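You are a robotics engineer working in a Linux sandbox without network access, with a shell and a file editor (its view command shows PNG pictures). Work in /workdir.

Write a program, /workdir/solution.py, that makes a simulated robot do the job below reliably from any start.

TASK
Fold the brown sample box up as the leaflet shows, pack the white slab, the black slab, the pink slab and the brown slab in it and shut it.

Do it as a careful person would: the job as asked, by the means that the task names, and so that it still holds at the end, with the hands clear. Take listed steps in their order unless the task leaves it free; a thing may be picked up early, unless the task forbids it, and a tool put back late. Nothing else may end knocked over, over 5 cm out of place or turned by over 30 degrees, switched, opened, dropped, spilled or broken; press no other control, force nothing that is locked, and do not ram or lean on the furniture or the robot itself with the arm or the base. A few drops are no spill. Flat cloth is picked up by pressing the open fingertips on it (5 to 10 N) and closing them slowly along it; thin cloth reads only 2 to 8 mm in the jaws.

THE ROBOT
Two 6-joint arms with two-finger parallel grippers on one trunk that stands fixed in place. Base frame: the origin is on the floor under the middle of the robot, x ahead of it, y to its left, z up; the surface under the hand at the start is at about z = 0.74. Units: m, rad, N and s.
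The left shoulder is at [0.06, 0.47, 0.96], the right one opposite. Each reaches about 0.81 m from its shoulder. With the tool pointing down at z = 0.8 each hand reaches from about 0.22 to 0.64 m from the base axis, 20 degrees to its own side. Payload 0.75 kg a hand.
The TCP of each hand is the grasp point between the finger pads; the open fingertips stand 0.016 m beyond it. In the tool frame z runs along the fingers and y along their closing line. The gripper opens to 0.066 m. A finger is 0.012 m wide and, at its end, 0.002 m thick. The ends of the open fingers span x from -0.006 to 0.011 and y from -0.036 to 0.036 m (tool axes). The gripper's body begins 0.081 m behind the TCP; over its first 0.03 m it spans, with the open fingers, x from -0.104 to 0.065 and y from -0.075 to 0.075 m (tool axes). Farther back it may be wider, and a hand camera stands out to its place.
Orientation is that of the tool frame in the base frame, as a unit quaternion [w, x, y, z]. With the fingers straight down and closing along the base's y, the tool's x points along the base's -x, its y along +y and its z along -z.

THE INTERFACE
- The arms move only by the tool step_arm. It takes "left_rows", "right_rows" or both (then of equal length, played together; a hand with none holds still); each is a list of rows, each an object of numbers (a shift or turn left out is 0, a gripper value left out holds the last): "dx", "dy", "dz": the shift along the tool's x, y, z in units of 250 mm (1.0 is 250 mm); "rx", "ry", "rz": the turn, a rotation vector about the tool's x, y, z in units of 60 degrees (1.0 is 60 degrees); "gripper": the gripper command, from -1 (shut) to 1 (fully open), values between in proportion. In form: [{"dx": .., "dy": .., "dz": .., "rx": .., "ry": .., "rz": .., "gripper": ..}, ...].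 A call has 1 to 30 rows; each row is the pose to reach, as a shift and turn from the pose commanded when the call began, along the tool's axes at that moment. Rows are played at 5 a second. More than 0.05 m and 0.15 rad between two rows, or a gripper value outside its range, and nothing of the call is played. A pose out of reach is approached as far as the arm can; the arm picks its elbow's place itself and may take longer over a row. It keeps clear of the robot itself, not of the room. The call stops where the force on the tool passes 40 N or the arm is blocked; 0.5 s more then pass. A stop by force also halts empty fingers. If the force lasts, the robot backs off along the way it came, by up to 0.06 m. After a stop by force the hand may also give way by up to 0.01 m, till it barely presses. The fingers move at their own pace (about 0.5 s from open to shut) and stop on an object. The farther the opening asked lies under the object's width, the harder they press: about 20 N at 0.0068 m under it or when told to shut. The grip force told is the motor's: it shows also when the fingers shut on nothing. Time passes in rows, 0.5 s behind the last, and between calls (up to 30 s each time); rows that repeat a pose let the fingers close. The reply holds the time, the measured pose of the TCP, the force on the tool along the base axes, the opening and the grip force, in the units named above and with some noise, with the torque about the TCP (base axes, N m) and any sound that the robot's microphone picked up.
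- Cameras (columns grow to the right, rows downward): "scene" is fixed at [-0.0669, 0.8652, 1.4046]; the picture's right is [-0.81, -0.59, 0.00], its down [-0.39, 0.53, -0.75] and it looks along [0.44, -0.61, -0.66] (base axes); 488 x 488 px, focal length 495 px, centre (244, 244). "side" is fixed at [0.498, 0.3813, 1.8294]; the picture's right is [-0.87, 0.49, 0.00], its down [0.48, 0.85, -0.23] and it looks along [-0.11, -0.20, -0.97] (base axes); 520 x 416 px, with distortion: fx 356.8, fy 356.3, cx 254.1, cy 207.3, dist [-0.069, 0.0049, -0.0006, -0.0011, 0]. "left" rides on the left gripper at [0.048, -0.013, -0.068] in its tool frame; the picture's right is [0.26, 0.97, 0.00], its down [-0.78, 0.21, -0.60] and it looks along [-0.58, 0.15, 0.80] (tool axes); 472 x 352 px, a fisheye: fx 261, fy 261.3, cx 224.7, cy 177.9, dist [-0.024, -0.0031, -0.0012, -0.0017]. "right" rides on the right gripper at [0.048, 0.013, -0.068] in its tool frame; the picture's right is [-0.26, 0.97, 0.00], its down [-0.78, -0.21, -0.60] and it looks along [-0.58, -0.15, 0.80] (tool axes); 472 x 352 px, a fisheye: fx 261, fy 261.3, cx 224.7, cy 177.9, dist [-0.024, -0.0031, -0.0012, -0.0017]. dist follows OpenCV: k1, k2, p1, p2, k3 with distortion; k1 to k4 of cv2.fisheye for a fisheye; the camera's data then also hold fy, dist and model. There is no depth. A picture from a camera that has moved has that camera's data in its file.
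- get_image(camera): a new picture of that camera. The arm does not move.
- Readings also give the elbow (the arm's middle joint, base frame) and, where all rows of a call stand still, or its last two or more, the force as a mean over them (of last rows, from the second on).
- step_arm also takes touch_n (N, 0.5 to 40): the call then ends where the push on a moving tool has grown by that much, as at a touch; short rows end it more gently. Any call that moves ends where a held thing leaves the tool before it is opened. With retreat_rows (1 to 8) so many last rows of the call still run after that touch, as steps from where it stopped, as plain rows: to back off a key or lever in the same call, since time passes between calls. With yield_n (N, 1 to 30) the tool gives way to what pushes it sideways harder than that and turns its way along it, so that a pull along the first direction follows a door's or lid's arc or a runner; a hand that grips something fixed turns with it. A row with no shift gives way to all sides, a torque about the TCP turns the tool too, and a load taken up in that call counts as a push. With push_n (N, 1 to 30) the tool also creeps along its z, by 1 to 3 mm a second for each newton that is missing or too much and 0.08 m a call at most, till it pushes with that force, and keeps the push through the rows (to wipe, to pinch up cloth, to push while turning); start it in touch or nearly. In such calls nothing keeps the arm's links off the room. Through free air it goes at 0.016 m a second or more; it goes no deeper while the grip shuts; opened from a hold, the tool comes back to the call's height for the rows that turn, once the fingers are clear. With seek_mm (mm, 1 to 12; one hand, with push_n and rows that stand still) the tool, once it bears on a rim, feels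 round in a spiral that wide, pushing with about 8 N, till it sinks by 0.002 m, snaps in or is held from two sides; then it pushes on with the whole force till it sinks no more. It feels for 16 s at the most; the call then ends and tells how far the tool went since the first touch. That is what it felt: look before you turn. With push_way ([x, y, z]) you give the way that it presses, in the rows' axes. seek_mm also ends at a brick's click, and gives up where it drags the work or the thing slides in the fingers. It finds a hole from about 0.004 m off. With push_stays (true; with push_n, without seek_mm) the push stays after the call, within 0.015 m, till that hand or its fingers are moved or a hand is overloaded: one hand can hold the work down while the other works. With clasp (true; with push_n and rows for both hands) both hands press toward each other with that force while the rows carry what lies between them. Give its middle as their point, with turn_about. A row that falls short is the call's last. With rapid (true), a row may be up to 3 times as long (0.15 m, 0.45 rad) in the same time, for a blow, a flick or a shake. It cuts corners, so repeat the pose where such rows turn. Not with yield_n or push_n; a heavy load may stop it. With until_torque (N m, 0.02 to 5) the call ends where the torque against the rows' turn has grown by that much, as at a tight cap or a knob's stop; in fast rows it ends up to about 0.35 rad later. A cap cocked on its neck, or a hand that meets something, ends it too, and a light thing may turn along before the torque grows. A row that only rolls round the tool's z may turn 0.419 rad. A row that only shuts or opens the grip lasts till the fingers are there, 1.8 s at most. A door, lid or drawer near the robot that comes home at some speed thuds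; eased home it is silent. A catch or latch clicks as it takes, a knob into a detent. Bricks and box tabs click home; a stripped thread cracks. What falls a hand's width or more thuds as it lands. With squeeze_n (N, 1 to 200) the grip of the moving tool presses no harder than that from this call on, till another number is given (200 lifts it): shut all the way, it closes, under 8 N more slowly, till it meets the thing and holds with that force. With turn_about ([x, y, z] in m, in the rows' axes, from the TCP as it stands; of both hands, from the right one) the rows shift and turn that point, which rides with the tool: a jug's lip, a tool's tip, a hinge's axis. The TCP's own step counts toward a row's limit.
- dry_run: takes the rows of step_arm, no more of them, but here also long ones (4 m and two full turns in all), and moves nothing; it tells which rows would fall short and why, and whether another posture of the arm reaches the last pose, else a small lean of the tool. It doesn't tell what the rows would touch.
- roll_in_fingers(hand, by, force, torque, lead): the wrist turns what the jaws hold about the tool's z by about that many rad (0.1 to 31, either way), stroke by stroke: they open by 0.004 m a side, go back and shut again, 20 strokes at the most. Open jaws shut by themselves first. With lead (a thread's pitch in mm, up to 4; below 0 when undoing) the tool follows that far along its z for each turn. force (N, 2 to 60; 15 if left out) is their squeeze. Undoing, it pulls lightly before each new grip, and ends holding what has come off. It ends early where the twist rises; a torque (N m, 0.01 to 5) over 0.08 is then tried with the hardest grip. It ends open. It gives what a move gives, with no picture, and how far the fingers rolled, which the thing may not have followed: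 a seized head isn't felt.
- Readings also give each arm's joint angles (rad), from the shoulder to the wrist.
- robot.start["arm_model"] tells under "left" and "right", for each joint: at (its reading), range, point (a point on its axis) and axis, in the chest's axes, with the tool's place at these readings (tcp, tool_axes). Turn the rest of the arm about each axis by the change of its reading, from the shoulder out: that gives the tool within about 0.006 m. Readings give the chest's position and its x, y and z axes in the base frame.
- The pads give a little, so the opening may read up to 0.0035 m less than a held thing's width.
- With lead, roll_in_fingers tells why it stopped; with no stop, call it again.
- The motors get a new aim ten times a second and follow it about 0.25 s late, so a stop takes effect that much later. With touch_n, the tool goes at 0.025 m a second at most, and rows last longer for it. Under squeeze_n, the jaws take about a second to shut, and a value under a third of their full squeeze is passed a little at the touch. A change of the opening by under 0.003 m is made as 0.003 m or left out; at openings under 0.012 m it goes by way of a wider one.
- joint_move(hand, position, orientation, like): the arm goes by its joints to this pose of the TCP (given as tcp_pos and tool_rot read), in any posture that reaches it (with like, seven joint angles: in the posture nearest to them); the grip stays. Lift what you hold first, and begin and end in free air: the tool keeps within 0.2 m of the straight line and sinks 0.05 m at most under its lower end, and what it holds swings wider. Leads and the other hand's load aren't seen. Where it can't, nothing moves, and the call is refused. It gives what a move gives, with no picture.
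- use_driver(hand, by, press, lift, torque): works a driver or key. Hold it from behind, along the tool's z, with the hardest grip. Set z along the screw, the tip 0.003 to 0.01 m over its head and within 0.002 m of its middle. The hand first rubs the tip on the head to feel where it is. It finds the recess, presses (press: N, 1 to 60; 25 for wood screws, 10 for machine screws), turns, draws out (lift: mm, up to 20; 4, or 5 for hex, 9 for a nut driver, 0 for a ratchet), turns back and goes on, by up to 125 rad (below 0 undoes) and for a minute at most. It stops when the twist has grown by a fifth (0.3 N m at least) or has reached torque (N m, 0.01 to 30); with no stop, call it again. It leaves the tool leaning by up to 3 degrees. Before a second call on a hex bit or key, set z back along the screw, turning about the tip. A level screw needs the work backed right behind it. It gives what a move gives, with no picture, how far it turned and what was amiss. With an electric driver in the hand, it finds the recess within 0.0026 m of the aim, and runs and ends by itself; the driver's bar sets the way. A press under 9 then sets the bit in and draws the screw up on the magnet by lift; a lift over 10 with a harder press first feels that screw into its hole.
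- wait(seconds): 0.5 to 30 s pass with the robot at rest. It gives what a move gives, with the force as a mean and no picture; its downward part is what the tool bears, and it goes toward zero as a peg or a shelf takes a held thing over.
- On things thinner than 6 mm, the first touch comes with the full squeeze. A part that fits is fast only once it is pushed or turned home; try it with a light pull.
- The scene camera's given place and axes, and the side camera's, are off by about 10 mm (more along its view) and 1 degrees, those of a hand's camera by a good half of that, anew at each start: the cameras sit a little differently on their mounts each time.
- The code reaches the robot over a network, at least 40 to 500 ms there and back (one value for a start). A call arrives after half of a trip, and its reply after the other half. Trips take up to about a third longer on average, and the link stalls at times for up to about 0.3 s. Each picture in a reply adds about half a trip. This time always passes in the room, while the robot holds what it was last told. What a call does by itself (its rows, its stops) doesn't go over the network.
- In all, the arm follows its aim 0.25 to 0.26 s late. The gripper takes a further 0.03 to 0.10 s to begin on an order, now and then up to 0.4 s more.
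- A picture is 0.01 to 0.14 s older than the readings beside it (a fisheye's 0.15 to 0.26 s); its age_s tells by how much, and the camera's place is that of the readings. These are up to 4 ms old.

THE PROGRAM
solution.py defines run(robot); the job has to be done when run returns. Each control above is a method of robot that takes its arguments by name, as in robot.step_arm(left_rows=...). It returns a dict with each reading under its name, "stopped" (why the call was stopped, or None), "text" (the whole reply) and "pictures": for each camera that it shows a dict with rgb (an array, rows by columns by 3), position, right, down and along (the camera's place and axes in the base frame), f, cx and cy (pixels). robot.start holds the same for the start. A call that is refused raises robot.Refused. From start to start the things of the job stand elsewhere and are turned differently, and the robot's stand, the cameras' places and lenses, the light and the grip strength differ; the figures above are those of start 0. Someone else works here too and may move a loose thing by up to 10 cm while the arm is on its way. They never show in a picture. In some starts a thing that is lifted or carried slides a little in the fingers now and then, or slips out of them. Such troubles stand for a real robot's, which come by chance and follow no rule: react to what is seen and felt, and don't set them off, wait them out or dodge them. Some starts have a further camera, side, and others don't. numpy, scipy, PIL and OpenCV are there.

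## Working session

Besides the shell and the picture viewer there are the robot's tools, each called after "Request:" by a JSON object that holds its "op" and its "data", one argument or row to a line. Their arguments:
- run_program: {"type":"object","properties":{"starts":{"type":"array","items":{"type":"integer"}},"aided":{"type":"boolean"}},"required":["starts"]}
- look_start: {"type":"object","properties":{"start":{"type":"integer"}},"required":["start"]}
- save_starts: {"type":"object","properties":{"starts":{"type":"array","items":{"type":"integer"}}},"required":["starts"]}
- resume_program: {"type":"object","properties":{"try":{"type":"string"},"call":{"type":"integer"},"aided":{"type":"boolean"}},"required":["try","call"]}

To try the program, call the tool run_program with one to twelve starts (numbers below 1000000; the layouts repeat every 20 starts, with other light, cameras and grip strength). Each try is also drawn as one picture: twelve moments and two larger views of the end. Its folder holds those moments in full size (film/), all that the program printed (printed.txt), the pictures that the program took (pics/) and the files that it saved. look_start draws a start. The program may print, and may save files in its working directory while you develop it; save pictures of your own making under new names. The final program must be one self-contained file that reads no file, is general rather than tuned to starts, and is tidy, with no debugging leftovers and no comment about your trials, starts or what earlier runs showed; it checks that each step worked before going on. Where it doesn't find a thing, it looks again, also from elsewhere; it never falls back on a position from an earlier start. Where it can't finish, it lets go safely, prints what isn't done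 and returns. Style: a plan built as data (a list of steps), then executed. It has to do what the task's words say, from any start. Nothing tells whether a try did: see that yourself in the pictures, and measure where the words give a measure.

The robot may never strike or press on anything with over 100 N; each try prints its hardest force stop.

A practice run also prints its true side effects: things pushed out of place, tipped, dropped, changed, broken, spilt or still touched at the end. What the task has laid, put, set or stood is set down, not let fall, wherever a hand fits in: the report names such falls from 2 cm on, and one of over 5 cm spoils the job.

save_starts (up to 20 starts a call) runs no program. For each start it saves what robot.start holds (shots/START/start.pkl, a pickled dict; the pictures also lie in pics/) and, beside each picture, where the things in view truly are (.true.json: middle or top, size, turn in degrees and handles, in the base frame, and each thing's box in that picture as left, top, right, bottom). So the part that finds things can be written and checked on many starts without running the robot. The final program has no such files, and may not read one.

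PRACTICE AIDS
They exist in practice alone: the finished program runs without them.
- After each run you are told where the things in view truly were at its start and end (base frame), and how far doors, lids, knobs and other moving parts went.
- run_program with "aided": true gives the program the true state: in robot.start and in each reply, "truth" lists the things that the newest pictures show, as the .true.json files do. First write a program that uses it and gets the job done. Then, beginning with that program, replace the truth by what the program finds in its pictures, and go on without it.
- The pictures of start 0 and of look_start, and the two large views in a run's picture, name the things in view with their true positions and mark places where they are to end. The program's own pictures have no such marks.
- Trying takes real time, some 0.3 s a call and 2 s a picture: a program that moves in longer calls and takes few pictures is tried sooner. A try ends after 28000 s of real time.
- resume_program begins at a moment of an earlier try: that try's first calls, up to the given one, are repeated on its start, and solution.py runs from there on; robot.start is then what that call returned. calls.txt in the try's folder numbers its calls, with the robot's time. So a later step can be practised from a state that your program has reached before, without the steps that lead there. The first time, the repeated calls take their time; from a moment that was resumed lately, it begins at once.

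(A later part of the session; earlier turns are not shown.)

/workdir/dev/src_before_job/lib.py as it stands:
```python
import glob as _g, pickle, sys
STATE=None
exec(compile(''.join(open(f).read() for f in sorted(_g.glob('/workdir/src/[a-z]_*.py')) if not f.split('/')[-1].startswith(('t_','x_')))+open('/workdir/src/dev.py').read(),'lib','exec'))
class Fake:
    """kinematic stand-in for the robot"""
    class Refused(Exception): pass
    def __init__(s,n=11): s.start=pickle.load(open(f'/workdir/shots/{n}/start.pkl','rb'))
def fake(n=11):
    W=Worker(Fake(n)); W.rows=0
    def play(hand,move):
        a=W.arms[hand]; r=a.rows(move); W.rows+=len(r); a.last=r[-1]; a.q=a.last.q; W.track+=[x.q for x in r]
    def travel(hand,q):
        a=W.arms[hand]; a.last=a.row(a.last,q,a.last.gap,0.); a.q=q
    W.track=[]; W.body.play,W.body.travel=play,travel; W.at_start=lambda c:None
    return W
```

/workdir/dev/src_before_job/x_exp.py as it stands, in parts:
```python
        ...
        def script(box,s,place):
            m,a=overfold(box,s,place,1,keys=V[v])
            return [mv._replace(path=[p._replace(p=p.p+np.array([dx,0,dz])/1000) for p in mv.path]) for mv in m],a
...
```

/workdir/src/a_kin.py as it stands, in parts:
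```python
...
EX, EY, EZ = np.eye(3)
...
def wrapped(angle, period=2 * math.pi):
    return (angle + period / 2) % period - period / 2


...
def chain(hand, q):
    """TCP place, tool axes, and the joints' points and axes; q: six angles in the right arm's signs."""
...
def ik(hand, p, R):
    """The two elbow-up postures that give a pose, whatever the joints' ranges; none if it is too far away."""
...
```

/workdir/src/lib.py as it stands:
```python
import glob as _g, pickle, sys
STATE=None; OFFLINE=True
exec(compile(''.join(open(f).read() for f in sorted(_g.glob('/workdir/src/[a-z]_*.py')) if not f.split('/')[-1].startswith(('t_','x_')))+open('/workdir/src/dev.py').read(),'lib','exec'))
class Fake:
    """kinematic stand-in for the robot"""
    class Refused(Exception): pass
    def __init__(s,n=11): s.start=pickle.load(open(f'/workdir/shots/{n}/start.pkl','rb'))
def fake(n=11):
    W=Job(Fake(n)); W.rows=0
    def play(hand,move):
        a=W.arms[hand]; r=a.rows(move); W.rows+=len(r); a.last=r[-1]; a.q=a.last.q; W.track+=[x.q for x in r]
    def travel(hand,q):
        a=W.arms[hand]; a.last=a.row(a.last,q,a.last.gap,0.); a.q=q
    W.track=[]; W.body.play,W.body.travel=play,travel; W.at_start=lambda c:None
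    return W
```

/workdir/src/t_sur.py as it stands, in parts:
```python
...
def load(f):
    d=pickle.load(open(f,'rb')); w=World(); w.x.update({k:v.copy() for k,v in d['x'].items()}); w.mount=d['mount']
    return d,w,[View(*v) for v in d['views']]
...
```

Request:
{"op": "run_program", "data": {
  "starts": [11,4,2,7],
  "aided": true
}}

```text
start 11: the program ran to its end; ended at 1641 s after 781 calls; force stops 1, the hardest at 40 N; side effects: none; picture: runs/049_start11/film.png
truly, at the start (base frame, m): brown sample box middle [0.375, 0.269, 0.741], turned 1.0 degrees; white slab middle [0.456, -0.212, 0.759], turned 10.0 degrees; brown sample box inside top [0.375, 0.271, 0.743], turned 1.0 degrees; black slab middle [0.545, -0.199, 0.759], turned 5.0 degrees; pink slab middle [0.441, -0.108, 0.759], turned 7.0 degrees; brown slab middle [0.53, -0.095, 0.759], turned 12.0 degrees; sample job board middle [0.493, -0.154, 0.744], turned 8.0 degrees; brown sample box inner wall middle [0.379, 0.09, 0.741], turned to 0.0 degrees (shut 90.0, open 0.0); brown sample box front wall middle [0.378, 0.147, 0.741], turned to -0.0 degrees (shut 90.0, open 0.0); brown sample box left side middle [0.257, 0.266, 0.741], turned to 0.0 degrees (shut 90.0, open 0.0); brown sample box wall top middle [0.378, 0.118, 0.741], turned to -0.0 degrees (shut 90.0, open 0.0); brown sample box left front ear middle [0.261, 0.144, 0.741], turned to -0.0 degrees (shut 90.0, open 0.0); brown sample box right side middle [0.492, 0.272, 0.741], turned to 0.0 degrees (shut 90.0, open 0.0); brown sample box right front ear middle [0.495, 0.15, 0.741], turned to -0.0 degrees (shut 90.0, open 0.0); brown sample box back wall middle [0.371, 0.391, 0.741], turned to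 -0.0 degrees (shut 90.0, open 0.0); brown sample box left back ear middle [0.255, 0.388, 0.741], turned to 0.0 degrees (shut 90.0, open 0.0)
truly, at the end (base frame, m): brown sample box middle [0.365, 0.371, 0.742], turned -2.0 degrees; white slab middle [0.456, -0.212, 0.759], turned 10.0 degrees; brown sample box inside top [0.365, 0.373, 0.743], turned -2.0 degrees; black slab middle [0.545, -0.199, 0.759], turned 5.0 degrees; pink slab middle [0.441, -0.108, 0.759], turned 7.0 degrees; brown slab middle [0.53, -0.095, 0.759], turned 12.0 degrees; brown sample box inner wall middle [0.359, 0.239, 0.798], turned to 29.4 degrees (shut 90.0, open 0.0); brown sample box right front ear middle [0.43, 0.268, 0.773], turned to 76.3 degrees (shut 90.0, open 0.0); brown sample box wall top middle [0.359, 0.23, 0.771], turned to 51.4 degrees (shut 90.0, open 0.0); brown sample box front wall middle [0.36, 0.252, 0.755], turned to 31.1 degrees (shut 90.0, open 0.0); brown sample box right side middle [0.462, 0.367, 0.767], turned to 76.9 degrees (shut 90.0, open 0.0); brown sample box left front ear middle [0.29, 0.273, 0.774], turned to 75.5 degrees (shut 90.0, open 0.0); brown sample box left side middle [0.266, 0.375, 0.766], turned to 74.6 degrees (shut 90.0, open 0.0); brown sample box right back ear middle [0.438, 0.466, 0.773], turned to 80.9 degrees (shut 90.0, open 0.0); brown sample box left back ear middle [0.297, 0.47, 0.774], turned to 84.0 degrees (shut 90.0, open 0.0); brown sample box back wall middle [0.369, 0.493, 0.742], turned to -0.0 degrees (shut 90.0, open 0.0)
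truly, parts that move: brown sample box inner wall turns from 90 (shut) to 0 (open) degrees: 0 at the start, 0 to 109.4 on the way, 29.4 at the end; brown sample box front wall turns from 90 (shut) to 0 (open) degrees: -0 at the start, -0.1 to 99.8 on the way, 31.1 at the end; brown sample box left side turns from 90 (shut) to 0 (open) degrees: 0 at the start, -0.2 to 91.6 on the way, 74.6 at the end; brown sample box wall top turns from 90 (shut) to 0 (open) degrees: -0 at the start, -0 to 97.2 on the way, 51.4 at the end; brown sample box left front ear turns from 90 (shut) to 0 (open) degrees: -0 at the start, -1.2 to 146.3 on the way, 75.5 at the end; brown sample box right side turns from 90 (shut) to 0 (open) degrees: 0 at the start, 0 to 121 on the way, 76.9 at the end; brown sample box right front ear turns from 90 (shut) to 0 (open) degrees: -0 at the start, -2.7 to 144.2 on the way, 76.3 at the end; brown sample box back wall turns from 90 (shut) to 0 (open) degrees: -0 at the start, -6.2 to 1.5 on the way, -0 at the end
Trouble at 'stand the far side up': @61 the left hand's jaws stand at 7.0 mm
Trouble at 'lift the near side': @111 ow 6 (left hand): the held thing left the tool; the commanded pose is now the measured one
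Trouble at 'lift the near side': @134 ow 7 (left hand): the held thing left the tool; the commanded pose is now the measured one
Trouble at 'lift the near side': @157 ow 5 (left hand): the held thing left the tool; the commanded pose is now the measured one
Trouble at 'stand the near side up': @197 the left hand's jaws stand at 6.4 mm
Trouble at 'stand the near side up': @217 ow 5 (left hand): the held thing left the tool; the commanded pose is now the measured one
Trouble at 'fold the inner wall down': @457 at 40 N (the readings are from after the stop); the commanded pose is now the measured one
Trouble at 'fold the inner wall down': @590 the left hand's jaws stand at 2.2 mm
Trouble at 'fold the inner wall down': @638 the left hand's jaws stand at 2.2 mm
Trouble at 'raise the front wall': @675 the left hand's jaws stand at 0.0 mm
Trouble at 'fold the inner wall down': @706 the left hand's jaws stand at 2.2 mm
Trouble at 'raise the front wall': @743 the left hand's jaws stand at 0.0 mm
Trouble at 'raise the front wall': @780 the left hand's jaws stand at 0.0 mm
STOPPED could not fold the inner wall down
781 calls 1798 s

start 4: the program ran to its end; ended at 234 s after 154 calls; force stops 0; side effects: none; picture: runs/049_start4/film.png
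truly, at the start (base frame, m): brown sample box middle [0.288, 0.194, 0.741], turned -6.0 degrees; white slab middle [0.42, -0.112, 0.759], turned 173.0 degrees; brown sample box inside top [0.288, 0.196, 0.743], turned -6.0 degrees; black slab middle [0.331, -0.098, 0.759], turned 168.0 degrees; pink slab middle [0.404, -0.216, 0.759], turned 170.0 degrees; brown slab middle [0.315, -0.202, 0.759], turned 175.0 degrees; sample job board middle [0.368, -0.157, 0.744], turned 171.0 degrees; brown sample box front wall middle [0.276, 0.073, 0.741], turned to -0.0 degrees (shut 90.0, open 0.0); brown sample box right front ear middle [0.393, 0.061, 0.741], turned to -0.0 degrees (shut 90.0, open 0.0); brown sample box right side middle [0.405, 0.183, 0.741], turned to 0.0 degrees (shut 90.0, open 0.0); brown sample box wall top middle [0.273, 0.044, 0.741], turned to -0.0 degrees (shut 90.0, open 0.0); brown sample box inner wall middle [0.27, 0.016, 0.741], turned to 0.0 degrees (shut 90.0, open 0.0); brown sample box left front ear middle [0.16, 0.084, 0.741], turned to -0.0 degrees (shut 90.0, open 0.0); brown sample box left side middle [0.172, 0.206, 0.741], turned to -0.0 degrees (shut 90.0, open 0.0); brown sample box back wall middle [0.3, 0.316, 0.741], turned to -0.0 degrees (shut 90.0, open 0.0); brown sample box right back ear middle [0.417, 0.304, 0.741], turned to 0.0 degrees (shut 90.0, open 0.0)
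truly, at the end (base frame, m): brown sample box middle [0.381, 0.173, 0.742], turned -11.0 degrees; white slab middle [0.42, -0.112, 0.759], turned 173.0 degrees; brown sample box inside top [0.381, 0.175, 0.743], turned -11.0 degrees; black slab middle [0.331, -0.098, 0.759], turned 168.0 degrees; pink slab middle [0.404, -0.216, 0.759], turned 170.0 degrees; brown slab middle [0.315, -0.202, 0.759], turned 175.0 degrees; brown sample box right side middle [0.496, 0.151, 0.742], turned to 0.0 degrees (shut 90.0, open 0.0); brown sample box right front ear middle [0.473, 0.031, 0.742], turned to 0.0 degrees (shut 90.0, open 0.0); brown sample box front wall middle [0.358, 0.053, 0.742], turned to -0.0 degrees (shut 90.0, open 0.0); brown sample box wall top middle [0.353, 0.024, 0.741], turned to 0.0 degrees (shut 90.0, open 0.0); brown sample box right back ear middle [0.519, 0.271, 0.742], turned to -0.0 degrees (shut 90.0, open 0.0); brown sample box inner wall middle [0.348, -0.004, 0.742], turned to 0.0 degrees (shut 90.0, open 0.0); brown sample box back wall middle [0.404, 0.293, 0.742], turned to 0.0 degrees (shut 90.0, open 0.0); brown sample box left side middle [0.266, 0.195, 0.742], turned to 0.0 degrees (shut 90.0, open 0.0); brown sample box left front ear middle [0.243, 0.074, 0.742], turned to -0.0 degrees (shut 90.0, open 0.0); box leaflet middle [0.742, 0.215, 0.873], turned -86.0 degrees
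truly, parts that move: brown sample box front wall turns from 90 (shut) to 0 (open) degrees: -0 at the start, -0 to -0 on the way, -0 at the end; brown sample box right front ear turns from 90 (shut) to 0 (open) degrees: -0 at the start, -0 to -0 on the way, 0 at the end; brown sample box right side turns from 90 (shut) to 0 (open) degrees: 0 at the start, 0 to 0.1 on the way, 0 at the end; brown sample box wall top turns from 90 (shut) to 0 (open) degrees: -0 at the start, -0 to -0 on the way, 0 at the end; brown sample box inner wall turns from 90 (shut) to 0 (open) degrees: 0 at the start, 0 to 0 on the way, 0 at the end; brown sample box left front ear turns from 90 (shut) to 0 (open) degrees: -0 at the start, -0 to -0 on the way, -0 at the end; brown sample box left side turns from 90 (shut) to 0 (open) degrees: -0 at the start, -0 to -0 on the way, 0 at the end; brown sample box back wall turns from 90 (shut) to 0 (open) degrees: -0 at the start, -0 to 0.1 on the way, 0 at the end
Trouble at 'lift the far side': @43 the left hand's jaws stand at 0.0 mm
Trouble at 'lift the far side': @65 the left hand's jaws stand at 0.0 mm
Trouble at 'lift the far side': @87 the left hand's jaws stand at 0.0 mm
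Trouble at 'lift the far side': @109 the left hand's jaws stand at 0.0 mm
Trouble at 'lift the far side': @131 the left hand's jaws stand at 22.2 mm
Trouble at 'lift the far side': @153 the left hand's jaws stand at 0.0 mm
STOPPED could not lift the far side
154 calls 270 s

start 2: the program ran to its end; ended at 1402 s after 868 calls; force stops 3, the hardest at 40 N; side effects: none; picture: runs/049_start2/film.png
truly, at the start (base frame, m): brown sample box middle [0.391, 0.263, 0.741], turned -1.0 degrees; white slab middle [0.495, -0.043, 0.759], turned -133.0 degrees; brown sample box inside top [0.391, 0.265, 0.743], turned -1.0 degrees; black slab middle [0.431, -0.106, 0.759], turned -138.0 degrees; pink slab middle [0.569, -0.117, 0.759], turned -136.0 degrees; brown slab middle [0.506, -0.18, 0.759], turned -131.0 degrees; brown sample box left front ear middle [0.272, 0.142, 0.741], turned to -0.0 degrees (shut 90.0, open 0.0); brown sample box front wall middle [0.389, 0.141, 0.741], turned to -0.0 degrees (shut 90.0, open 0.0); brown sample box wall top middle [0.389, 0.112, 0.741], turned to -0.0 degrees (shut 90.0, open 0.0); brown sample box inner wall middle [0.389, 0.084, 0.741], turned to 0.0 degrees (shut 90.0, open 0.0); brown sample box left side middle [0.274, 0.265, 0.741], turned to 0.0 degrees (shut 90.0, open 0.0); brown sample box right front ear middle [0.506, 0.139, 0.741], turned to -0.0 degrees (shut 90.0, open 0.0); sample job board middle [0.5, -0.111, 0.744], turned -135.0 degrees; brown sample box right side middle [0.508, 0.262, 0.741], turned to 0.0 degrees (shut 90.0, open 0.0); brown sample box left back ear middle [0.275, 0.387, 0.741], turned to 0.0 degrees (shut 90.0, open 0.0); brown sample box back wall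 middle [0.392, 0.386, 0.741], turned to -0.0 degrees (shut 90.0, open 0.0)
truly, at the end (base frame, m): brown sample box middle [0.388, 0.231, 0.741], turned 1.0 degrees; white slab middle [0.495, -0.043, 0.759], turned -133.0 degrees; brown sample box inside top [0.388, 0.232, 0.743], turned 1.0 degrees; black slab middle [0.431, -0.106, 0.759], turned -138.0 degrees; pink slab middle [0.569, -0.117, 0.759], turned -136.0 degrees; brown slab middle [0.506, -0.18, 0.759], turned -131.0 degrees; brown sample box right back ear middle [0.457, 0.33, 0.773], turned to 80.0 degrees (shut 90.0, open 0.0); brown sample box right side middle [0.486, 0.233, 0.766], turned to 74.9 degrees (shut 90.0, open 0.0); brown sample box back wall middle [0.385, 0.351, 0.751], turned to 21.1 degrees (shut 90.0, open 0.0); brown sample box right lid wing middle [0.49, 0.463, 0.8], turned to 1.1 degrees (shut 90.0, open 0.0); brown sample box left back ear middle [0.315, 0.326, 0.774], turned to 81.6 degrees (shut 90.0, open 0.0); brown sample box lid middle [0.383, 0.458, 0.799], turned to 4.0 degrees (shut 90.0, open 0.0); brown sample box right front ear middle [0.462, 0.131, 0.773], turned to 73.5 degrees (shut 90.0, open 0.0); brown sample box left side middle [0.29, 0.228, 0.766], turned to 74.4 degrees (shut 90.0, open 0.0); brown sample box inner wall middle [0.391, 0.101, 0.781], turned to 65.4 degrees (shut 90.0, open 0.0); box leaflet middle [0.712, 0.289, 0.873], turned -102.0 degrees
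truly, parts that move: brown sample box left front ear turns from 90 (shut) to 0 (open) degrees: -0 at the start, -1.3 to 143.8 on the way, 72.5 at the end; brown sample box front wall turns from 90 (shut) to 0 (open) degrees: -0 at the start, -0.2 to 94.4 on the way, 17.7 at the end; brown sample box wall top turns from 90 (shut) to 0 (open) degrees: -0 at the start, -0 to 93.7 on the way, 53 at the end; brown sample box inner wall turns from 90 (shut) to 0 (open) degrees: 0 at the start, 0 to 111.9 on the way, 65.4 at the end; brown sample box left side turns from 90 (shut) to 0 (open) degrees: 0 at the start, 0 to 92 on the way, 74.4 at the end; brown sample box right front ear turns from 90 (shut) to 0 (open) degrees: -0 at the start, -0.7 to 145.2 on the way, 73.5 at the end; brown sample box right side turns from 90 (shut) to 0 (open) degrees: 0 at the start, -0.1 to 116.9 on the way, 74.9 at the end; brown sample box left back ear turns from 90 (shut) to 0 (open) degrees: 0 at the start, -1.3 to 160.5 on the way, 81.6 at the end
Trouble at 'lift the far side': @44 the left hand's jaws stand at 0.0 mm
Trouble at 'stand the far side up': @84 the left hand's jaws stand at 6.6 mm
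Trouble at 'lift the near side': @134 w 11 (left hand): the held thing left the tool; the commanded pose is now the measured one
Trouble at 'stand the near side up': @174 the left hand's jaws stand at 7.5 mm
Trouble at 'lift the front wall': @320 at 40 N (the readings are from after the stop); the commanded pose is now the measured one
Trouble at 'fold the inner wall down': @470 at 40 N (the readings are from after the stop); the commanded pose is now the measured one
Trouble at 'fold the inner wall down': @497 at 40 N (the readings are from after the stop); the commanded pose is now the measured one
Trouble at 'raise the back wall': @621 the box is not where it was
Trouble at 'raise the back wall': @681 the box is not where it was
Trouble at 'raise the back wall': @701 the left hand's jaws stand at 0.0 mm
Trouble at 'press the tabs home': @731 the box is not where it was
Trouble at 'press the tabs home': @777 the box is not where it was
Trouble at 'press the tabs home': @806 the box is not where it was
Trouble at 'press the tabs home': @822 the box is not where it was
Trouble at 'press the tabs home': @851 the box is not where it was
DONE 868 calls 1608 s

start 7: the program ran to its end; ended at 81 s after 66 calls; force stops 0; side effects: none; picture: runs/049_start7/film.png
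truly, at the start (base frame, m): brown sample box middle [0.316, 0.169, 0.741], turned 10.0 degrees; white slab middle [0.497, -0.215, 0.759], turned 113.0 degrees; brown sample box inside top [0.315, 0.171, 0.743], turned 10.0 degrees; black slab middle [0.465, -0.132, 0.759], turned 108.0 degrees; pink slab middle [0.399, -0.253, 0.759], turned 110.0 degrees; brown slab middle [0.367, -0.17, 0.759], turned 115.0 degrees; brown sample box right side middle [0.431, 0.19, 0.741], turned to 0.0 degrees (shut 90.0, open 0.0); brown sample box right front ear middle [0.453, 0.069, 0.741], turned to -0.0 degrees (shut 90.0, open 0.0); brown sample box front wall middle [0.338, 0.049, 0.741], turned to -0.0 degrees (shut 90.0, open 0.0); brown sample box wall top middle [0.343, 0.02, 0.741], turned to -0.0 degrees (shut 90.0, open 0.0); brown sample box right back ear middle [0.409, 0.31, 0.741], turned to 0.0 degrees (shut 90.0, open 0.0); brown sample box back wall middle [0.294, 0.289, 0.741], turned to -0.0 degrees (shut 90.0, open 0.0); brown sample box inner wall middle [0.348, -0.008, 0.741], turned to 0.0 degrees (shut 90.0, open 0.0); brown sample box left side middle [0.201, 0.148, 0.741], turned to 0.0 degrees (shut 90.0, open 0.0); brown sample box left front ear middle [0.223, 0.027, 0.741], turned to -0.0 degrees (shut 90.0, open 0.0); brown sample box left back ear middle [0.179, 0.268, 0.741], turned to 0.0 degrees (shut 90.0, open 0.0)
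truly, at the end (base frame, m): brown sample box middle [0.316, 0.169, 0.741], turned 10.0 degrees; white slab middle [0.497, -0.215, 0.759], turned 113.0 degrees; brown sample box inside top [0.315, 0.171, 0.743], turned 10.0 degrees; black slab middle [0.465, -0.132, 0.759], turned 108.0 degrees; pink slab middle [0.399, -0.253, 0.759], turned 110.0 degrees; brown slab middle [0.367, -0.17, 0.759], turned 115.0 degrees; sample job board middle [0.432, -0.192, 0.744], turned 111.0 degrees; brown sample box back wall middle [0.294, 0.289, 0.741], turned to -0.0 degrees (shut 90.0, open 0.0); brown sample box right back ear middle [0.409, 0.31, 0.741], turned to 0.0 degrees (shut 90.0, open 0.0); brown sample box right side middle [0.431, 0.19, 0.741], turned to 0.0 degrees (shut 90.0, open 0.0); brown sample box lid middle [0.273, 0.404, 0.741], turned to 0.0 degrees (shut 90.0, open 0.0); brown sample box left back ear middle [0.179, 0.268, 0.741], turned to 0.0 degrees (shut 90.0, open 0.0); brown sample box right lid wing middle [0.378, 0.427, 0.741], turned to 0.0 degrees (shut 90.0, open 0.0); brown sample box left side middle [0.201, 0.148, 0.741], turned to 0.0 degrees (shut 90.0, open 0.0); brown sample box left lid wing middle [0.167, 0.389, 0.741], turned to 0.0 degrees (shut 90.0, open 0.0); brown sample box inner wall middle [0.348, -0.008, 0.741], turned to 0.0 degrees (shut 90.0, open 0.0)
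truly, parts that move: brown sample box right side turns from 90 (shut) to 0 (open) degrees: 0 at the start, 0 to 0 on the way, 0 at the end; brown sample box right front ear turns from 90 (shut) to 0 (open) degrees: -0 at the start, -0 to -0 on the way, -0 at the end; brown sample box front wall turns from 90 (shut) to 0 (open) degrees: -0 at the start, -0 to -0 on the way, -0 at the end; brown sample box wall top turns from 90 (shut) to 0 (open) degrees: -0 at the start, -0 to -0 on the way, -0 at the end; brown sample box right back ear turns from 90 (shut) to 0 (open) degrees: 0 at the start, 0 to 0 on the way, 0 at the end; brown sample box back wall turns from 90 (shut) to 0 (open) degrees: -0 at the start, -0 to -0 on the way, -0 at the end; brown sample box inner wall turns from 90 (shut) to 0 (open) degrees: 0 at the start, 0 to 0 on the way, 0 at the end; brown sample box left side turns from 90 (shut) to 0 (open) degrees: 0 at the start, 0 to 0 on the way, 0 at the end
STOPPED the flat box is not to be seen
66 calls 86 s
```

```bash
cd /workdir
for s in 11 2; do grep -v standoff runs/049_start$s/log.txt | cut -c1-110 | awk '/== stand/{m=1} /== (lift|fold)/{m=0} m' | head -24; done; grep -v "find#\|FAILED" runs/049_start4/log.txt | cut -c1-110 | head -36
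```

```text
== stand the far side up (mark 40, 75 s)
  . e[ 0  0 -2] F[0 2 5] g47.6 | box 381,267 y1 
  . e[2 0 2] F[11 -1 -1] g8.4 | box 359,264 y2 S+=53 
  . e[ 1 -5  5] F[14 -7  1] g7.0 | box 355,314 y3 S+=60 
  . e[-1  0 -3] F[-1  0 -9] g20.0 | box 341,318 y2 S+=29 
  find#5 [ 2.  -0.   0.7] | box 341,318 y2 
  survey#6 q0.86 S+30 d[ 1  0 -1]  | box 341,318 y2 
  FAILED the left hand's jaws stand at 7.0 mm
== stand the far side up (mark 61, 122 s)
  . e[0 0 0] F[ 4 -1  5] g48.2 | box 341,318 y2 
  . e[-1  0 -1] F[11 -3 -5] g3.6 | box 335,316 y2 S+=76 
  . e[ 0  1 -1] F[-14   4   3] g3.6 | box 367,325 y1 
  . e[0 1 0] F[-15   2   2] g2.4 | box 372,326 y0 
  . e[0 0 0] F[-16   4   2] g2.4 | box 373,326 y0 t1 
  . e[1 0 0] F[-15   4   3] g2.4 | box 373,328 y0 t1 
  . e[ 0  1 -2] F[-18   5   2] g2.4 | box 415,328 y0 
  . e[-2  2 -6] F[-3  0 -8] g30.4 | box 415,328 y0 
  survey#8 q0.87 S+78 d[0 0 0]  | box 415,328 y0 
== stand the near side up (mark 176, 436 s)
  . e[0 1 1] F[-2  0  6] g48.4 | box 402,327 y2 
  . e[ 1 -1  2] F[-10   5   5] g7.2 | box 424,327 y3 S-=57 
  . e[ 0 -1  3] F[-12   5  10] g6.4 | box 433,325 y1 S-=61 
  . e[ 0 -1  1] F[  1   0 -10] g20.4 | box 447,327 y2 S-=31 
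  find#21 [5.7 3.4 1.1] | box 447,327 y2 
== stand the far side up (mark 63, 109 s)
  . e[-1  0  0] F[2 0 4] g48.6 | box 402,262 y-2 
  . e[1 1 1] F[12 -5 -2] g8.4 | box 380,262 y-1 S+=53 
  . e[ 2 -3  5] F[12 -8  1] g6.6 | box 354,323 y2 S+=62 
  . e[1 0 0] F[-2  0 -7] g20.4 | box 339,325 y0 S+=32 
  find#8 [-2.8  0.1  0.8] | box 339,325 y0 
  survey#9 q0.86 S+31 d[1 1 0]  | box 339,325 y0 
  FAILED the left hand's jaws stand at 6.6 mm
== stand the far side up (mark 84, 154 s)
  . e[1 1 0] F[ 4 -1  5] g47.1 | box 339,325 y0 
  . e[-1 -1  0] F[10 -3 -4] g4.5 | box 332,324 y0 t1 S+=74 
  . e[-1  0  0] F[-12   3   2] g4.5 | box 363,330 y-1 t1 
  . e[ 0 -1 -1] F[-13   3   3] g2.7 | box 370,330 y0 t1 S+=77 
  . e[ 1 -1 -1] F[-12   3   2] g2.7 | box 371,331 y0 t1 
  . e[1 0 0] F[-13   3   1] g2.7 | box 371,331 y0 t1 
  . e[-1 -1 -1] F[-15   4   2] g2.7 | box 411,330 y0 t1 
  . e[-1  0 -4] F[-1  0 -7] g29.7 | box 411,330 y0 
  survey#11 q0.89 S+75 d[0 0 0]  | box 411,330 y0 
== stand the near side up (mark 153, 363 s)
  . e[-1  1  0] F[-4  3  6] g48.9 | box 407,329 y2 
  . e[3 0 2] F[-5  2  3] g7.5 | box 427,329 y2 S-=61 
  . e[1 0 2] F[-5  2  5] g7.5 | box 429,330 y1 
  . e[2 0 2] F[ 0  1 -7] g20.4 | box 444,332 y2 S-=33 
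  find#18 [1.2 0.6 1.2] | box 444,332 y2 
calib 0.73 [  4.9  15.2 -18.4  54.4 -10.9  29.9  -0.8  -0.1   1.4] efforts 0.9 123.5 | box 288,194 y-6 
== lift the far side (mark 21, 29 s)
  standoff#2 True | box 288,194 y-6 
  . e[-1  2  3] F[-16   9  23] g55.1 | box 289,194 y-6 
  . e[ 0 -1  3] F[-12   4  20] g0.0 | box 309,191 y-7 
  . e[-1  1 -2] F[-2  0 -8] g20.0 | box 307,191 y-6 
  survey#4 q0.86 S+-0 d[-2  0 -1]  | box 307,191 y-6 
== lift the far side (mark 43, 69 s)
  standoff#5 True | box 307,191 y-6 
  . e[-1  3  2] F[-16   7  20] g55.1 | box 307,191 y-7 
  . e[-1 -1  1] F[-10   3  15] g0.0 | box 330,187 y-8 
  . e[-1  1 -3] F[ 1  0 -8] g20.0 | box 328,187 y-7 
  survey#7 q0.81 S+-1 d[-2  0  0]  | box 328,187 y-7 
== lift the far side (mark 65, 109 s)
  standoff#8 True | box 328,187 y-7 
  . e[-1  3  3] F[-16   9  21] g55.1 | box 330,186 y-8 
  . e[-2  0  2] F[-9  4 20] g0.0 | box 341,184 y-9 
  . e[-2  2 -5] F[ 2  0 -8] g20.0 | box 338,184 y-8 
  survey#10 q0.81 S+-1 d[-2  0  0]  | box 338,184 y-8 
== lift the far side (mark 87, 150 s)
  standoff#11 True | box 338,184 y-8 
  . e[0 1 2] F[-13   6  19] g54.8 | box 339,184 y-8 
  . e[-1 -2  2] F[-19   6  19] g0.0 | box 362,179 y-9 
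  . e[-1  0 -3] F[ 1  0 -9] g20.0 | box 357,179 y-9 
  survey#13 q0.85 S+-1 d[-2  0  0]  | box 357,179 y-9 
== lift the far side (mark 109, 185 s)
  standoff#14 True | box 357,179 y-9 
  . e[3 0 3] F[-15   8  19] g55.1 | box 359,178 y-9 
  . e[ 2 -1  2] F[-12   5  17] g22.2 | box 371,176 y-10 
  . e[ 1  0 -4] F[ 2 -1 -8] g32.2 | box 371,176 y-10 
  survey#16 q0.83 S+-1 d[-2 -1  0]  | box 371,176 y-10 
== lift the far side (mark 131, 227 s)
  standoff#17 True | box 371,176 y-10 
  . e[-2  5  2] F[-11   6  19] g55.1 | box 372,175 y-10 
  . e[-3  1  2] F[-9  3 20] g0.0 | box 385,173 y-11 
  . e[-5  3 -8] F[-2  2 -8] g20.0 | box 381,173 y-11 
```

```bash
cd /workdir
grep -v standoff runs/049_start11/log.txt | cut -c1-120 | awk '/== fold the wall top/{m=1} /== fold the inner/{n++} m&&n<3' | head -52; echo; grep -v standoff runs/049_start2/log.txt | cut -c1-120 | awk '/== lift the front/{m=1} /== raise the front/{m=0} m' | head -9
```

```text
== fold the wall top over (mark 411, 977 s)
  . e[ 2  1 -5] F[ 10 -15  -8] g20.0 | box 364,344 y-3 
  . e[ 2  2 -4] F[ 2 -4  0] g2.2 | box 364,344 y-3 
  . e[ 1  3 -3] F[10 -6  0] g2.4 | box 363,335 y-3 S+=73 FE-=87 FE+=88 F=84 R=9 
  . e[2 1 1] F[-10   1  21] g2.4 | box 363,324 y-4 FE-=132 FE+=132 F=100 R=59 
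  . e[ 4 -3  4] F[-8  6  5] g2.0 | box 364,337 y-3 FE-=77 FE+=78 F=60 R=36 
  . e[ 3 -1 -1] F[ -1  -1 -10] g20.0 | box 364,341 y-3 F=54 R=29 
  survey#49 q0.84 R35 F54 d[ 1  4 -1] R+6 I-8 FE++6 FE-+20 | box 364,341 y-3 
== fold the inner wall down (mark 430, 1032 s)
  . e[ 1 -1  0] F[ 2 -3  6] g24.0 | box 364,341 y-3 
  . e[ 1  1 -2] F[ 1 -2  6] g1.8 | box 364,345 y-3 
  . e[4 0 2] F[-8 -1  8] g1.8 | box 366,337 y-2 t1 S-=75 S+=76 FE-=118 FE+=116 F=95 R=53 I=13 
  . e[4 1 1] F[ 8  1 -3] g15.0 | box 366,339 y-2 FE-=114 FE+=112 
  . e[ 3 -5  6] F[-8  8 19] g34.8 | box 366,340 y-2 S-=82 S+=82 R=65 
  . e[ 4 -1  6] F[-7  9 22] g11.6 | box 365,344 y-2 FE-=116 FE+=115 R=70 
  . e[ 3 -1  5] F[ 4 -1 18] g12.0 | box 366,344 y-2 S-=87 S+=87 F=91 R=75 I=16 
  . e[3 1 4] F[-6  4  1] g57.6 | box 366,347 y-3 R=80 
  . e[0 0 0] F[-1  0  6] g43.0 | box 367,339 y-3 S-=92 S+=91 I=20 
  . e[ 3 -2  5] F[ 0  0 -9] g53.0 | box 372,386 y-3 S-=75 S+=78 FE-=81 FE+=82 F=63 R=48 I=7 
  find#51 [ 3.1 -1.1  1.6] | box 372,386 y-3 FE-=77 FE+=79 F=54 R=46 
  survey#52 q0.89 F55 R30 I24 d[0 1 0] R-15 I+17 FE-+20 | box 372,386 y-3 
  FAILED stopped in row 10 (left hand): the force on the tool passed its limit at 40 N (the readings are from after the 
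== fold the inner wall down (mark 457, 1102 s)
  . e[-1 -1  0] F[3 0 4] g24.6 | box 372,386 y-3 
  . e[ 0 -1  0] F[ 3 -1  9] g1.8 | box 370,386 y-3 
  . e[1 0 0] F[-14   4   2] g1.8 | box 363,346 y-3 
  . e[-1 -2 -4] F[-2  0 -7] g19.8 | box 363,345 y-3 
  survey#54 q0.86  d[ 1  3 -1] R-15 I+15 FE-+20 | box 363,345 y-3 
  . e[0 1 0] F[ 2 -2  7] g24.2 | box 363,345 y-3 
  . e[ 0  1 -1] F[-3  2  4] g1.8 | box 363,347 y-3 
  . e[2 0 0] F[-7  0 10] g1.8 | box 365,345 y-2 FE-=110 FE+=106 F=87 R=60 I=14 
  . e[2 2 0] F[7 2 0] g15.2 | box 365,346 y-2 FE-=107 FE+=103 
  . e[2 0 1] F[-7  8 12] g35.6 | box 365,346 y-2 S-=90 S+=89 FE-=115 FE+=109 F=90 R=80 
  . e[ 2  2 -2] F[-8 11 10] g12.0 | box 364,348 y-2 FE-=110 FE+=90 R=86 
  . e[-1  3 -3] F[ 4 -2  6] g12.4 | box 362,348 y-3 FE-=102 
  . e[ 0  4 -4] F[-4  2 -5] g58.0 | box 362,346 y-3 FE-=92 R=90 
  . e[-1 -1 -3] F[-5  3  8] g30.8 | box 362,347 y-3 R=97 I=44 
  . e[ 4 -2  3] F[-4  3  1] g25.6 | box 365,346 y-3 I=57 
  . e[ 5 -3  6] F[-9  9  4] g11.6 | box 366,345 y-2 t1 R=71 I=103 
  . e[ 2 -2  4] F[ 10 -10   1] g9.4 | box 365,346 y-3 R=78 
  . e[ 5 -2  6] F[-10   7   3] g8.2 | box 366,345 y-3 R=71 I=109 
  . e[ 2 -1  3] F[ 0  1 -8] g40.2 | box 365,344 y-3 S-=81 S+=81 FE-=82 FE+=82 F=55 R=52 I=55 
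  survey#56 q0.86 F55 R74 I33 d[0 2 0] R+22 I-22 FE-+13 | box 365,344 y-3 

== lift the front wall (mark 269, 637 s)
  . e[0 0 0] F[3 0 4] g25.5 | box 375,332 y6 
  . e[ 0  1 -2] F[7 0 8] g1.8 | box 374,332 y6 
  . e[ 1  1 -1] F[13 -3 -3] g1.8 | box 360,345 y-1 
  . e[ 1  0 -3] F[-1 -2 -6] g19.8 | box 359,345 y-1 
  survey#31 q0.91  d[ 1  1 -1]  | box 359,345 y-1 
  . e[ 0  0 -1] F[ 2 -2  5] g25.8 | box 359,345 y-1 
  . e[ 1  1 -1] F[ 2 -1  9] g1.8 | box 360,346 y-1 
  . e[0 0 0] F[ 2 -6  1] g2.1 | box 333,339 y17 t45 S-=61 FE-=57 F=39 R=3 B=-3 
```

```bash
cd /workdir; grep -v standoff runs/049_start2/log.txt | cut -c1-120 | awk '/== fold the inner/{n++} /== raise the back/{k++} n>=1&&k<1' | grep -v "find#" | tail -48
```

```text
== fold the inner wall down (mark 443, 946 s)
  . e[ 0 -1  0] F[ 2 -1  5] g24.3 | box 362,346 y-3 
  . e[-1  0 -2] F[-4  3  3] g1.8 | box 361,346 y-3 
  . e[ 3 -1  1] F[-7  0  8] g2.1 | box 365,345 y-4 S-=72 FE-=114 FE+=112 F=87 R=65 I=9 
  . e[3 1 2] F[7 1 0] g15.3 | box 366,348 y-4 FE-=108 FE+=106 R=68 
  . e[ 3 -3  5] F[-7  8 18] g35.4 | box 365,348 y-4 S-=85 S+=85 FE-=115 FE+=112 R=84 
  . e[ 2 -2  0] F[-2  6 11] g12.0 | box 364,350 y-4 S-=91 S+=90 FE-=112 FE+=108 F=82 R=94 
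  . e[1 1 1] F[ 0  0 13] g12.0 | box 363,351 y-4 
  . e[1 1 2] F[-3  3 -1] g57.9 | box 364,352 y-4 FE-=106 FE+=103 
  . e[0 0 0] F[ 0 -2  5] g52.2 | box 366,350 y-4 R=87 I=20 
  . e[ 4 -3  6] F[-1  2 -8] g62.4 | box 370,365 y-3 S-=74 S+=76 FE-=74 FE+=75 F=46 R=53 I=7 
  survey#53 q0.93 F46 R49 I12 d[ 0  1 -1] I+5 FE++6 | box 370,365 y-3 
  FAILED stopped in row 10 (left hand): the force on the tool passed its limit at 40 N (the readings are from after the 
== fold the inner wall down (mark 470, 1006 s)
  . e[-1  0 -1] F[2 1 5] g24.3 | box 370,365 y-3 
  . e[-1  0 -2] F[-1  2  3] g1.8 | box 370,365 y-3 
  . e[3 1 0] F[-7  0  9] g2.1 | box 374,371 y-3 FE-=108 FE+=107 F=81 R=68 I=12 
  . e[2 1 2] F[9 0 0] g15.3 | box 374,373 y-3 FE-=102 FE+=100 
  . e[ 2 -5  5] F[-11   7  22] g35.4 | box 374,373 y-3 S-=83 S+=84 FE-=105 FE+=103 F=74 R=85 
  . e[ 2 -2  2] F[-1  5 16] g12.3 | box 373,374 y-3 S-=90 S+=90 FE-=108 R=93 
  . e[1 0 2] F[-2  2 22] g12.6 | box 372,375 y-4 FE+=107 F=78 R=89 I=19 
  . e[2 1 2] F[0 3 2] g57.3 | box 374,375 y-3 FE+=89 
  . e[0 0 0] F[-2  1  6] g42.6 | box 376,369 y-3 
  . e[ 4 -4  6] F[ 0  0 -9] g52.5 | box 379,379 y-3 S-=74 S+=76 FE-=74 FE+=75 F=46 R=53 I=8 
  survey#56 q0.94 F46 R45 I17 d[0 1 0] R-9 I+9 | box 379,379 y-3 
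  FAILED stopped in row 10 (left hand): the force on the tool passed its limit at 40 N (the readings are from after the 
== fold the inner wall down (mark 497, 1067 s)
  . e[-2  0 -1] F[3 0 5] g25.5 | box 379,379 y-3 
  . e[-2 -1 -2] F[2 2 6] g1.8 | box 377,379 y-3 
  . e[-1  0 -1] F[14 -2 -4] g1.8 | box 359,350 y-4 
  . e[-1  0 -2] F[-1  0 -6] g19.8 | box 358,349 y-4 
  survey#58 q0.94  d[1 1 0] R-7 I+6 | box 358,349 y-4 
  . e[1 2 1] F[1 0 5] g23.7 | box 358,349 y-4 
  . e[-1  1  0] F[-1  1  5] g1.8 | box 358,350 y-3 
  . e[4 2 1] F[-8 -1  7] g2.1 | box 363,353 y-3 FE-=108 FE+=107 F=81 R=68 I=13 
  . e[5 3 3] F[8 0 1] g15.6 | box 363,356 y-3 FE-=100 FE+=99 F=78 
  . e[ 5 -2  6] F[-9  8 19] g34.2 | box 363,356 y-3 S-=84 S+=84 FE-=108 FE+=106 R=83 
  . e[ 4 -1  2] F[-1  6 13] g12.9 | box 362,357 y-4 S-=89 S+=89 F=75 R=91 
  . e[1 2 2] F[ 2  2 19] g13.2 | box 360,358 y-4 FE-=105 FE+=104 R=88 I=21 
  . e[3 3 2] F[-5  4  0] g58.5 | box 361,359 y-4 FE-=89 FE+=89 
  . e[ 0  1 -5] F[-4  4  7] g31.8 | box 359,352 y-4 F=88 R=81 I=65 
  . e[ 4 -2  3] F[-4  3  0] g26.4 | box 361,348 y-3 R=88 
  . e[ 6 -3  8] F[-8  8  2] g10.8 | box 362,347 y-3 t3 R=70 I=106 B=-2 
  . e[ 2 -1  4] F[ 8 -8 -2] g9.6 | box 359,350 y-4 F=90 R=74 
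  . e[ 4 -2  7] F[-7  6  2] g8.4 | box 361,348 y-3 
  . e[ 5 -3  8] F[-1  1 -7] g40.5 | box 360,346 y-3 R=70 
  survey#60 q0.88 F89 R53 I108 d[0 2 0] R-17 | box 360,346 y-3 
```

```bash
cd /workdir/src
cat > t_joint.py <<'EOF'
from lib import *
import glob
def cmdq(hand,cmd,near):
    return min((near+wrapped(q-near) for q in ik(hand,*cmd)),key=lambda q:np.abs(q-near).sum())
def data(f):
    D=[]
    for hand,kind,title,q,side,press,bias,meas,gap,cmd in pickle.load(open(f,'rb')):
        if hand!='left' or kind=='in' or abs(q[4])<.25: continue
        D.append((kind,q,side,cmdq(hand,cmd,q)-meas,meas,bias))
    return D
def grav(q):
    p,R,pts,ax=chain('left',q); out=[]
    for c,n in (((pts[1]+pts[2])/2,2),((pts[2]+pts[3])/2,4),((pts[3]+p)/2,6)):
        out.append(np.cross(c-pts,-EZ)@np.eye(3)*ax*(np.arange(6)<n)[:,None])
    return np.array(out).sum(2)   # link, joint
if __name__=='__main__':
  for f in sorted(glob.glob('../runs/049*/joints.pkl')):
    D=data(f); print(f,len(D))
    for kind in ('travel','free'):
      for j in range(6):
        d=[x for x in D if abs(x[2][j])>.99 and x[0]==kind]
        if len(d)<8: continue
        s=np.array([x[2][j] for x in d]); e=np.array([x[3][j] for x in d])*1000
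        print('  ',kind,j,'+: n%d %.1f sd %.1f'%((s>0).sum(),np.median(e[s>0]),1.48*np.median(abs(e[s>0]-np.median(e[s>0])))),'  -: n%d %.1f sd %.1f'%((s<0).sum(),np.median(e[s<0]),1.48*np.median(abs(e[s<0]-np.median(e[s<0]))))) if kind=='free' else None
EOF
python3 t_joint.py 2>&1 | grep -v Warn | head -40
```

```text
../runs/049_start11/joints.pkl 374
   free 0 +: n116 2.4 sd 1.5   -: n80 -2.3 sd 1.9
   free 1 +: n124 -1.1 sd 2.7   -: n83 -31.9 sd 10.1
   free 2 +: n85 1.8 sd 2.7   -: n122 -12.2 sd 2.1
   free 3 +: n127 0.7 sd 1.8   -: n74 -2.0 sd 2.8
   free 4 +: n119 2.9 sd 3.1   -: n82 -3.5 sd 4.0
   free 5 +: n71 1.2 sd 3.5   -: n130 -3.7 sd 4.0
../runs/049_start2/joints.pkl 454
   free 0 +: n124 2.5 sd 1.7   -: n115 -2.3 sd 1.8
   free 1 +: n139 -2.2 sd 2.7   -: n106 -28.3 sd 7.2
   free 2 +: n101 1.1 sd 3.2   -: n142 -12.3 sd 2.8
   free 3 +: n155 0.4 sd 1.9   -: n82 -1.9 sd 3.0
   free 4 +: n149 4.0 sd 3.5   -: n91 -4.8 sd 3.0
   free 5 +: n88 2.5 sd 4.4   -: n145 -4.7 sd 4.3
../runs/049_start4/joints.pkl 90
   free 0 +: n22 3.7 sd 2.1   -: n32 -2.2 sd 2.2
   free 1 +: n34 -2.6 sd 2.3   -: n18 -34.3 sd 6.5
   free 2 +: n17 2.5 sd 3.3   -: n36 -11.5 sd 2.6
   free 3 +: n26 -0.1 sd 1.5   -: n21 -2.5 sd 2.3
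   free 4 +: n27 3.6 sd 2.6   -: n27 -5.5 sd 4.6
   free 5 +: n23 3.3 sd 3.0   -: n25 -2.2 sd 4.3
../runs/049_start7/joints.pkl 42
   free 0 +: n12 1.8 sd 2.6   -: n9 -2.8 sd 1.3
   free 1 +: n11 -3.1 sd 3.4   -: n10 -28.9 sd 8.5
   free 2 +: n9 2.4 sd 1.9   -: n12 -10.7 sd 3.0
   free 3 +: n8 3.1 sd 5.2   -: n12 -4.0 sd 3.1
   free 4 +: n12 1.0 sd 3.1   -: n9 -4.0 sd 2.5
   free 5 +: n12 1.5 sd 2.2   -: n9 -7.5 sd 8.4
```

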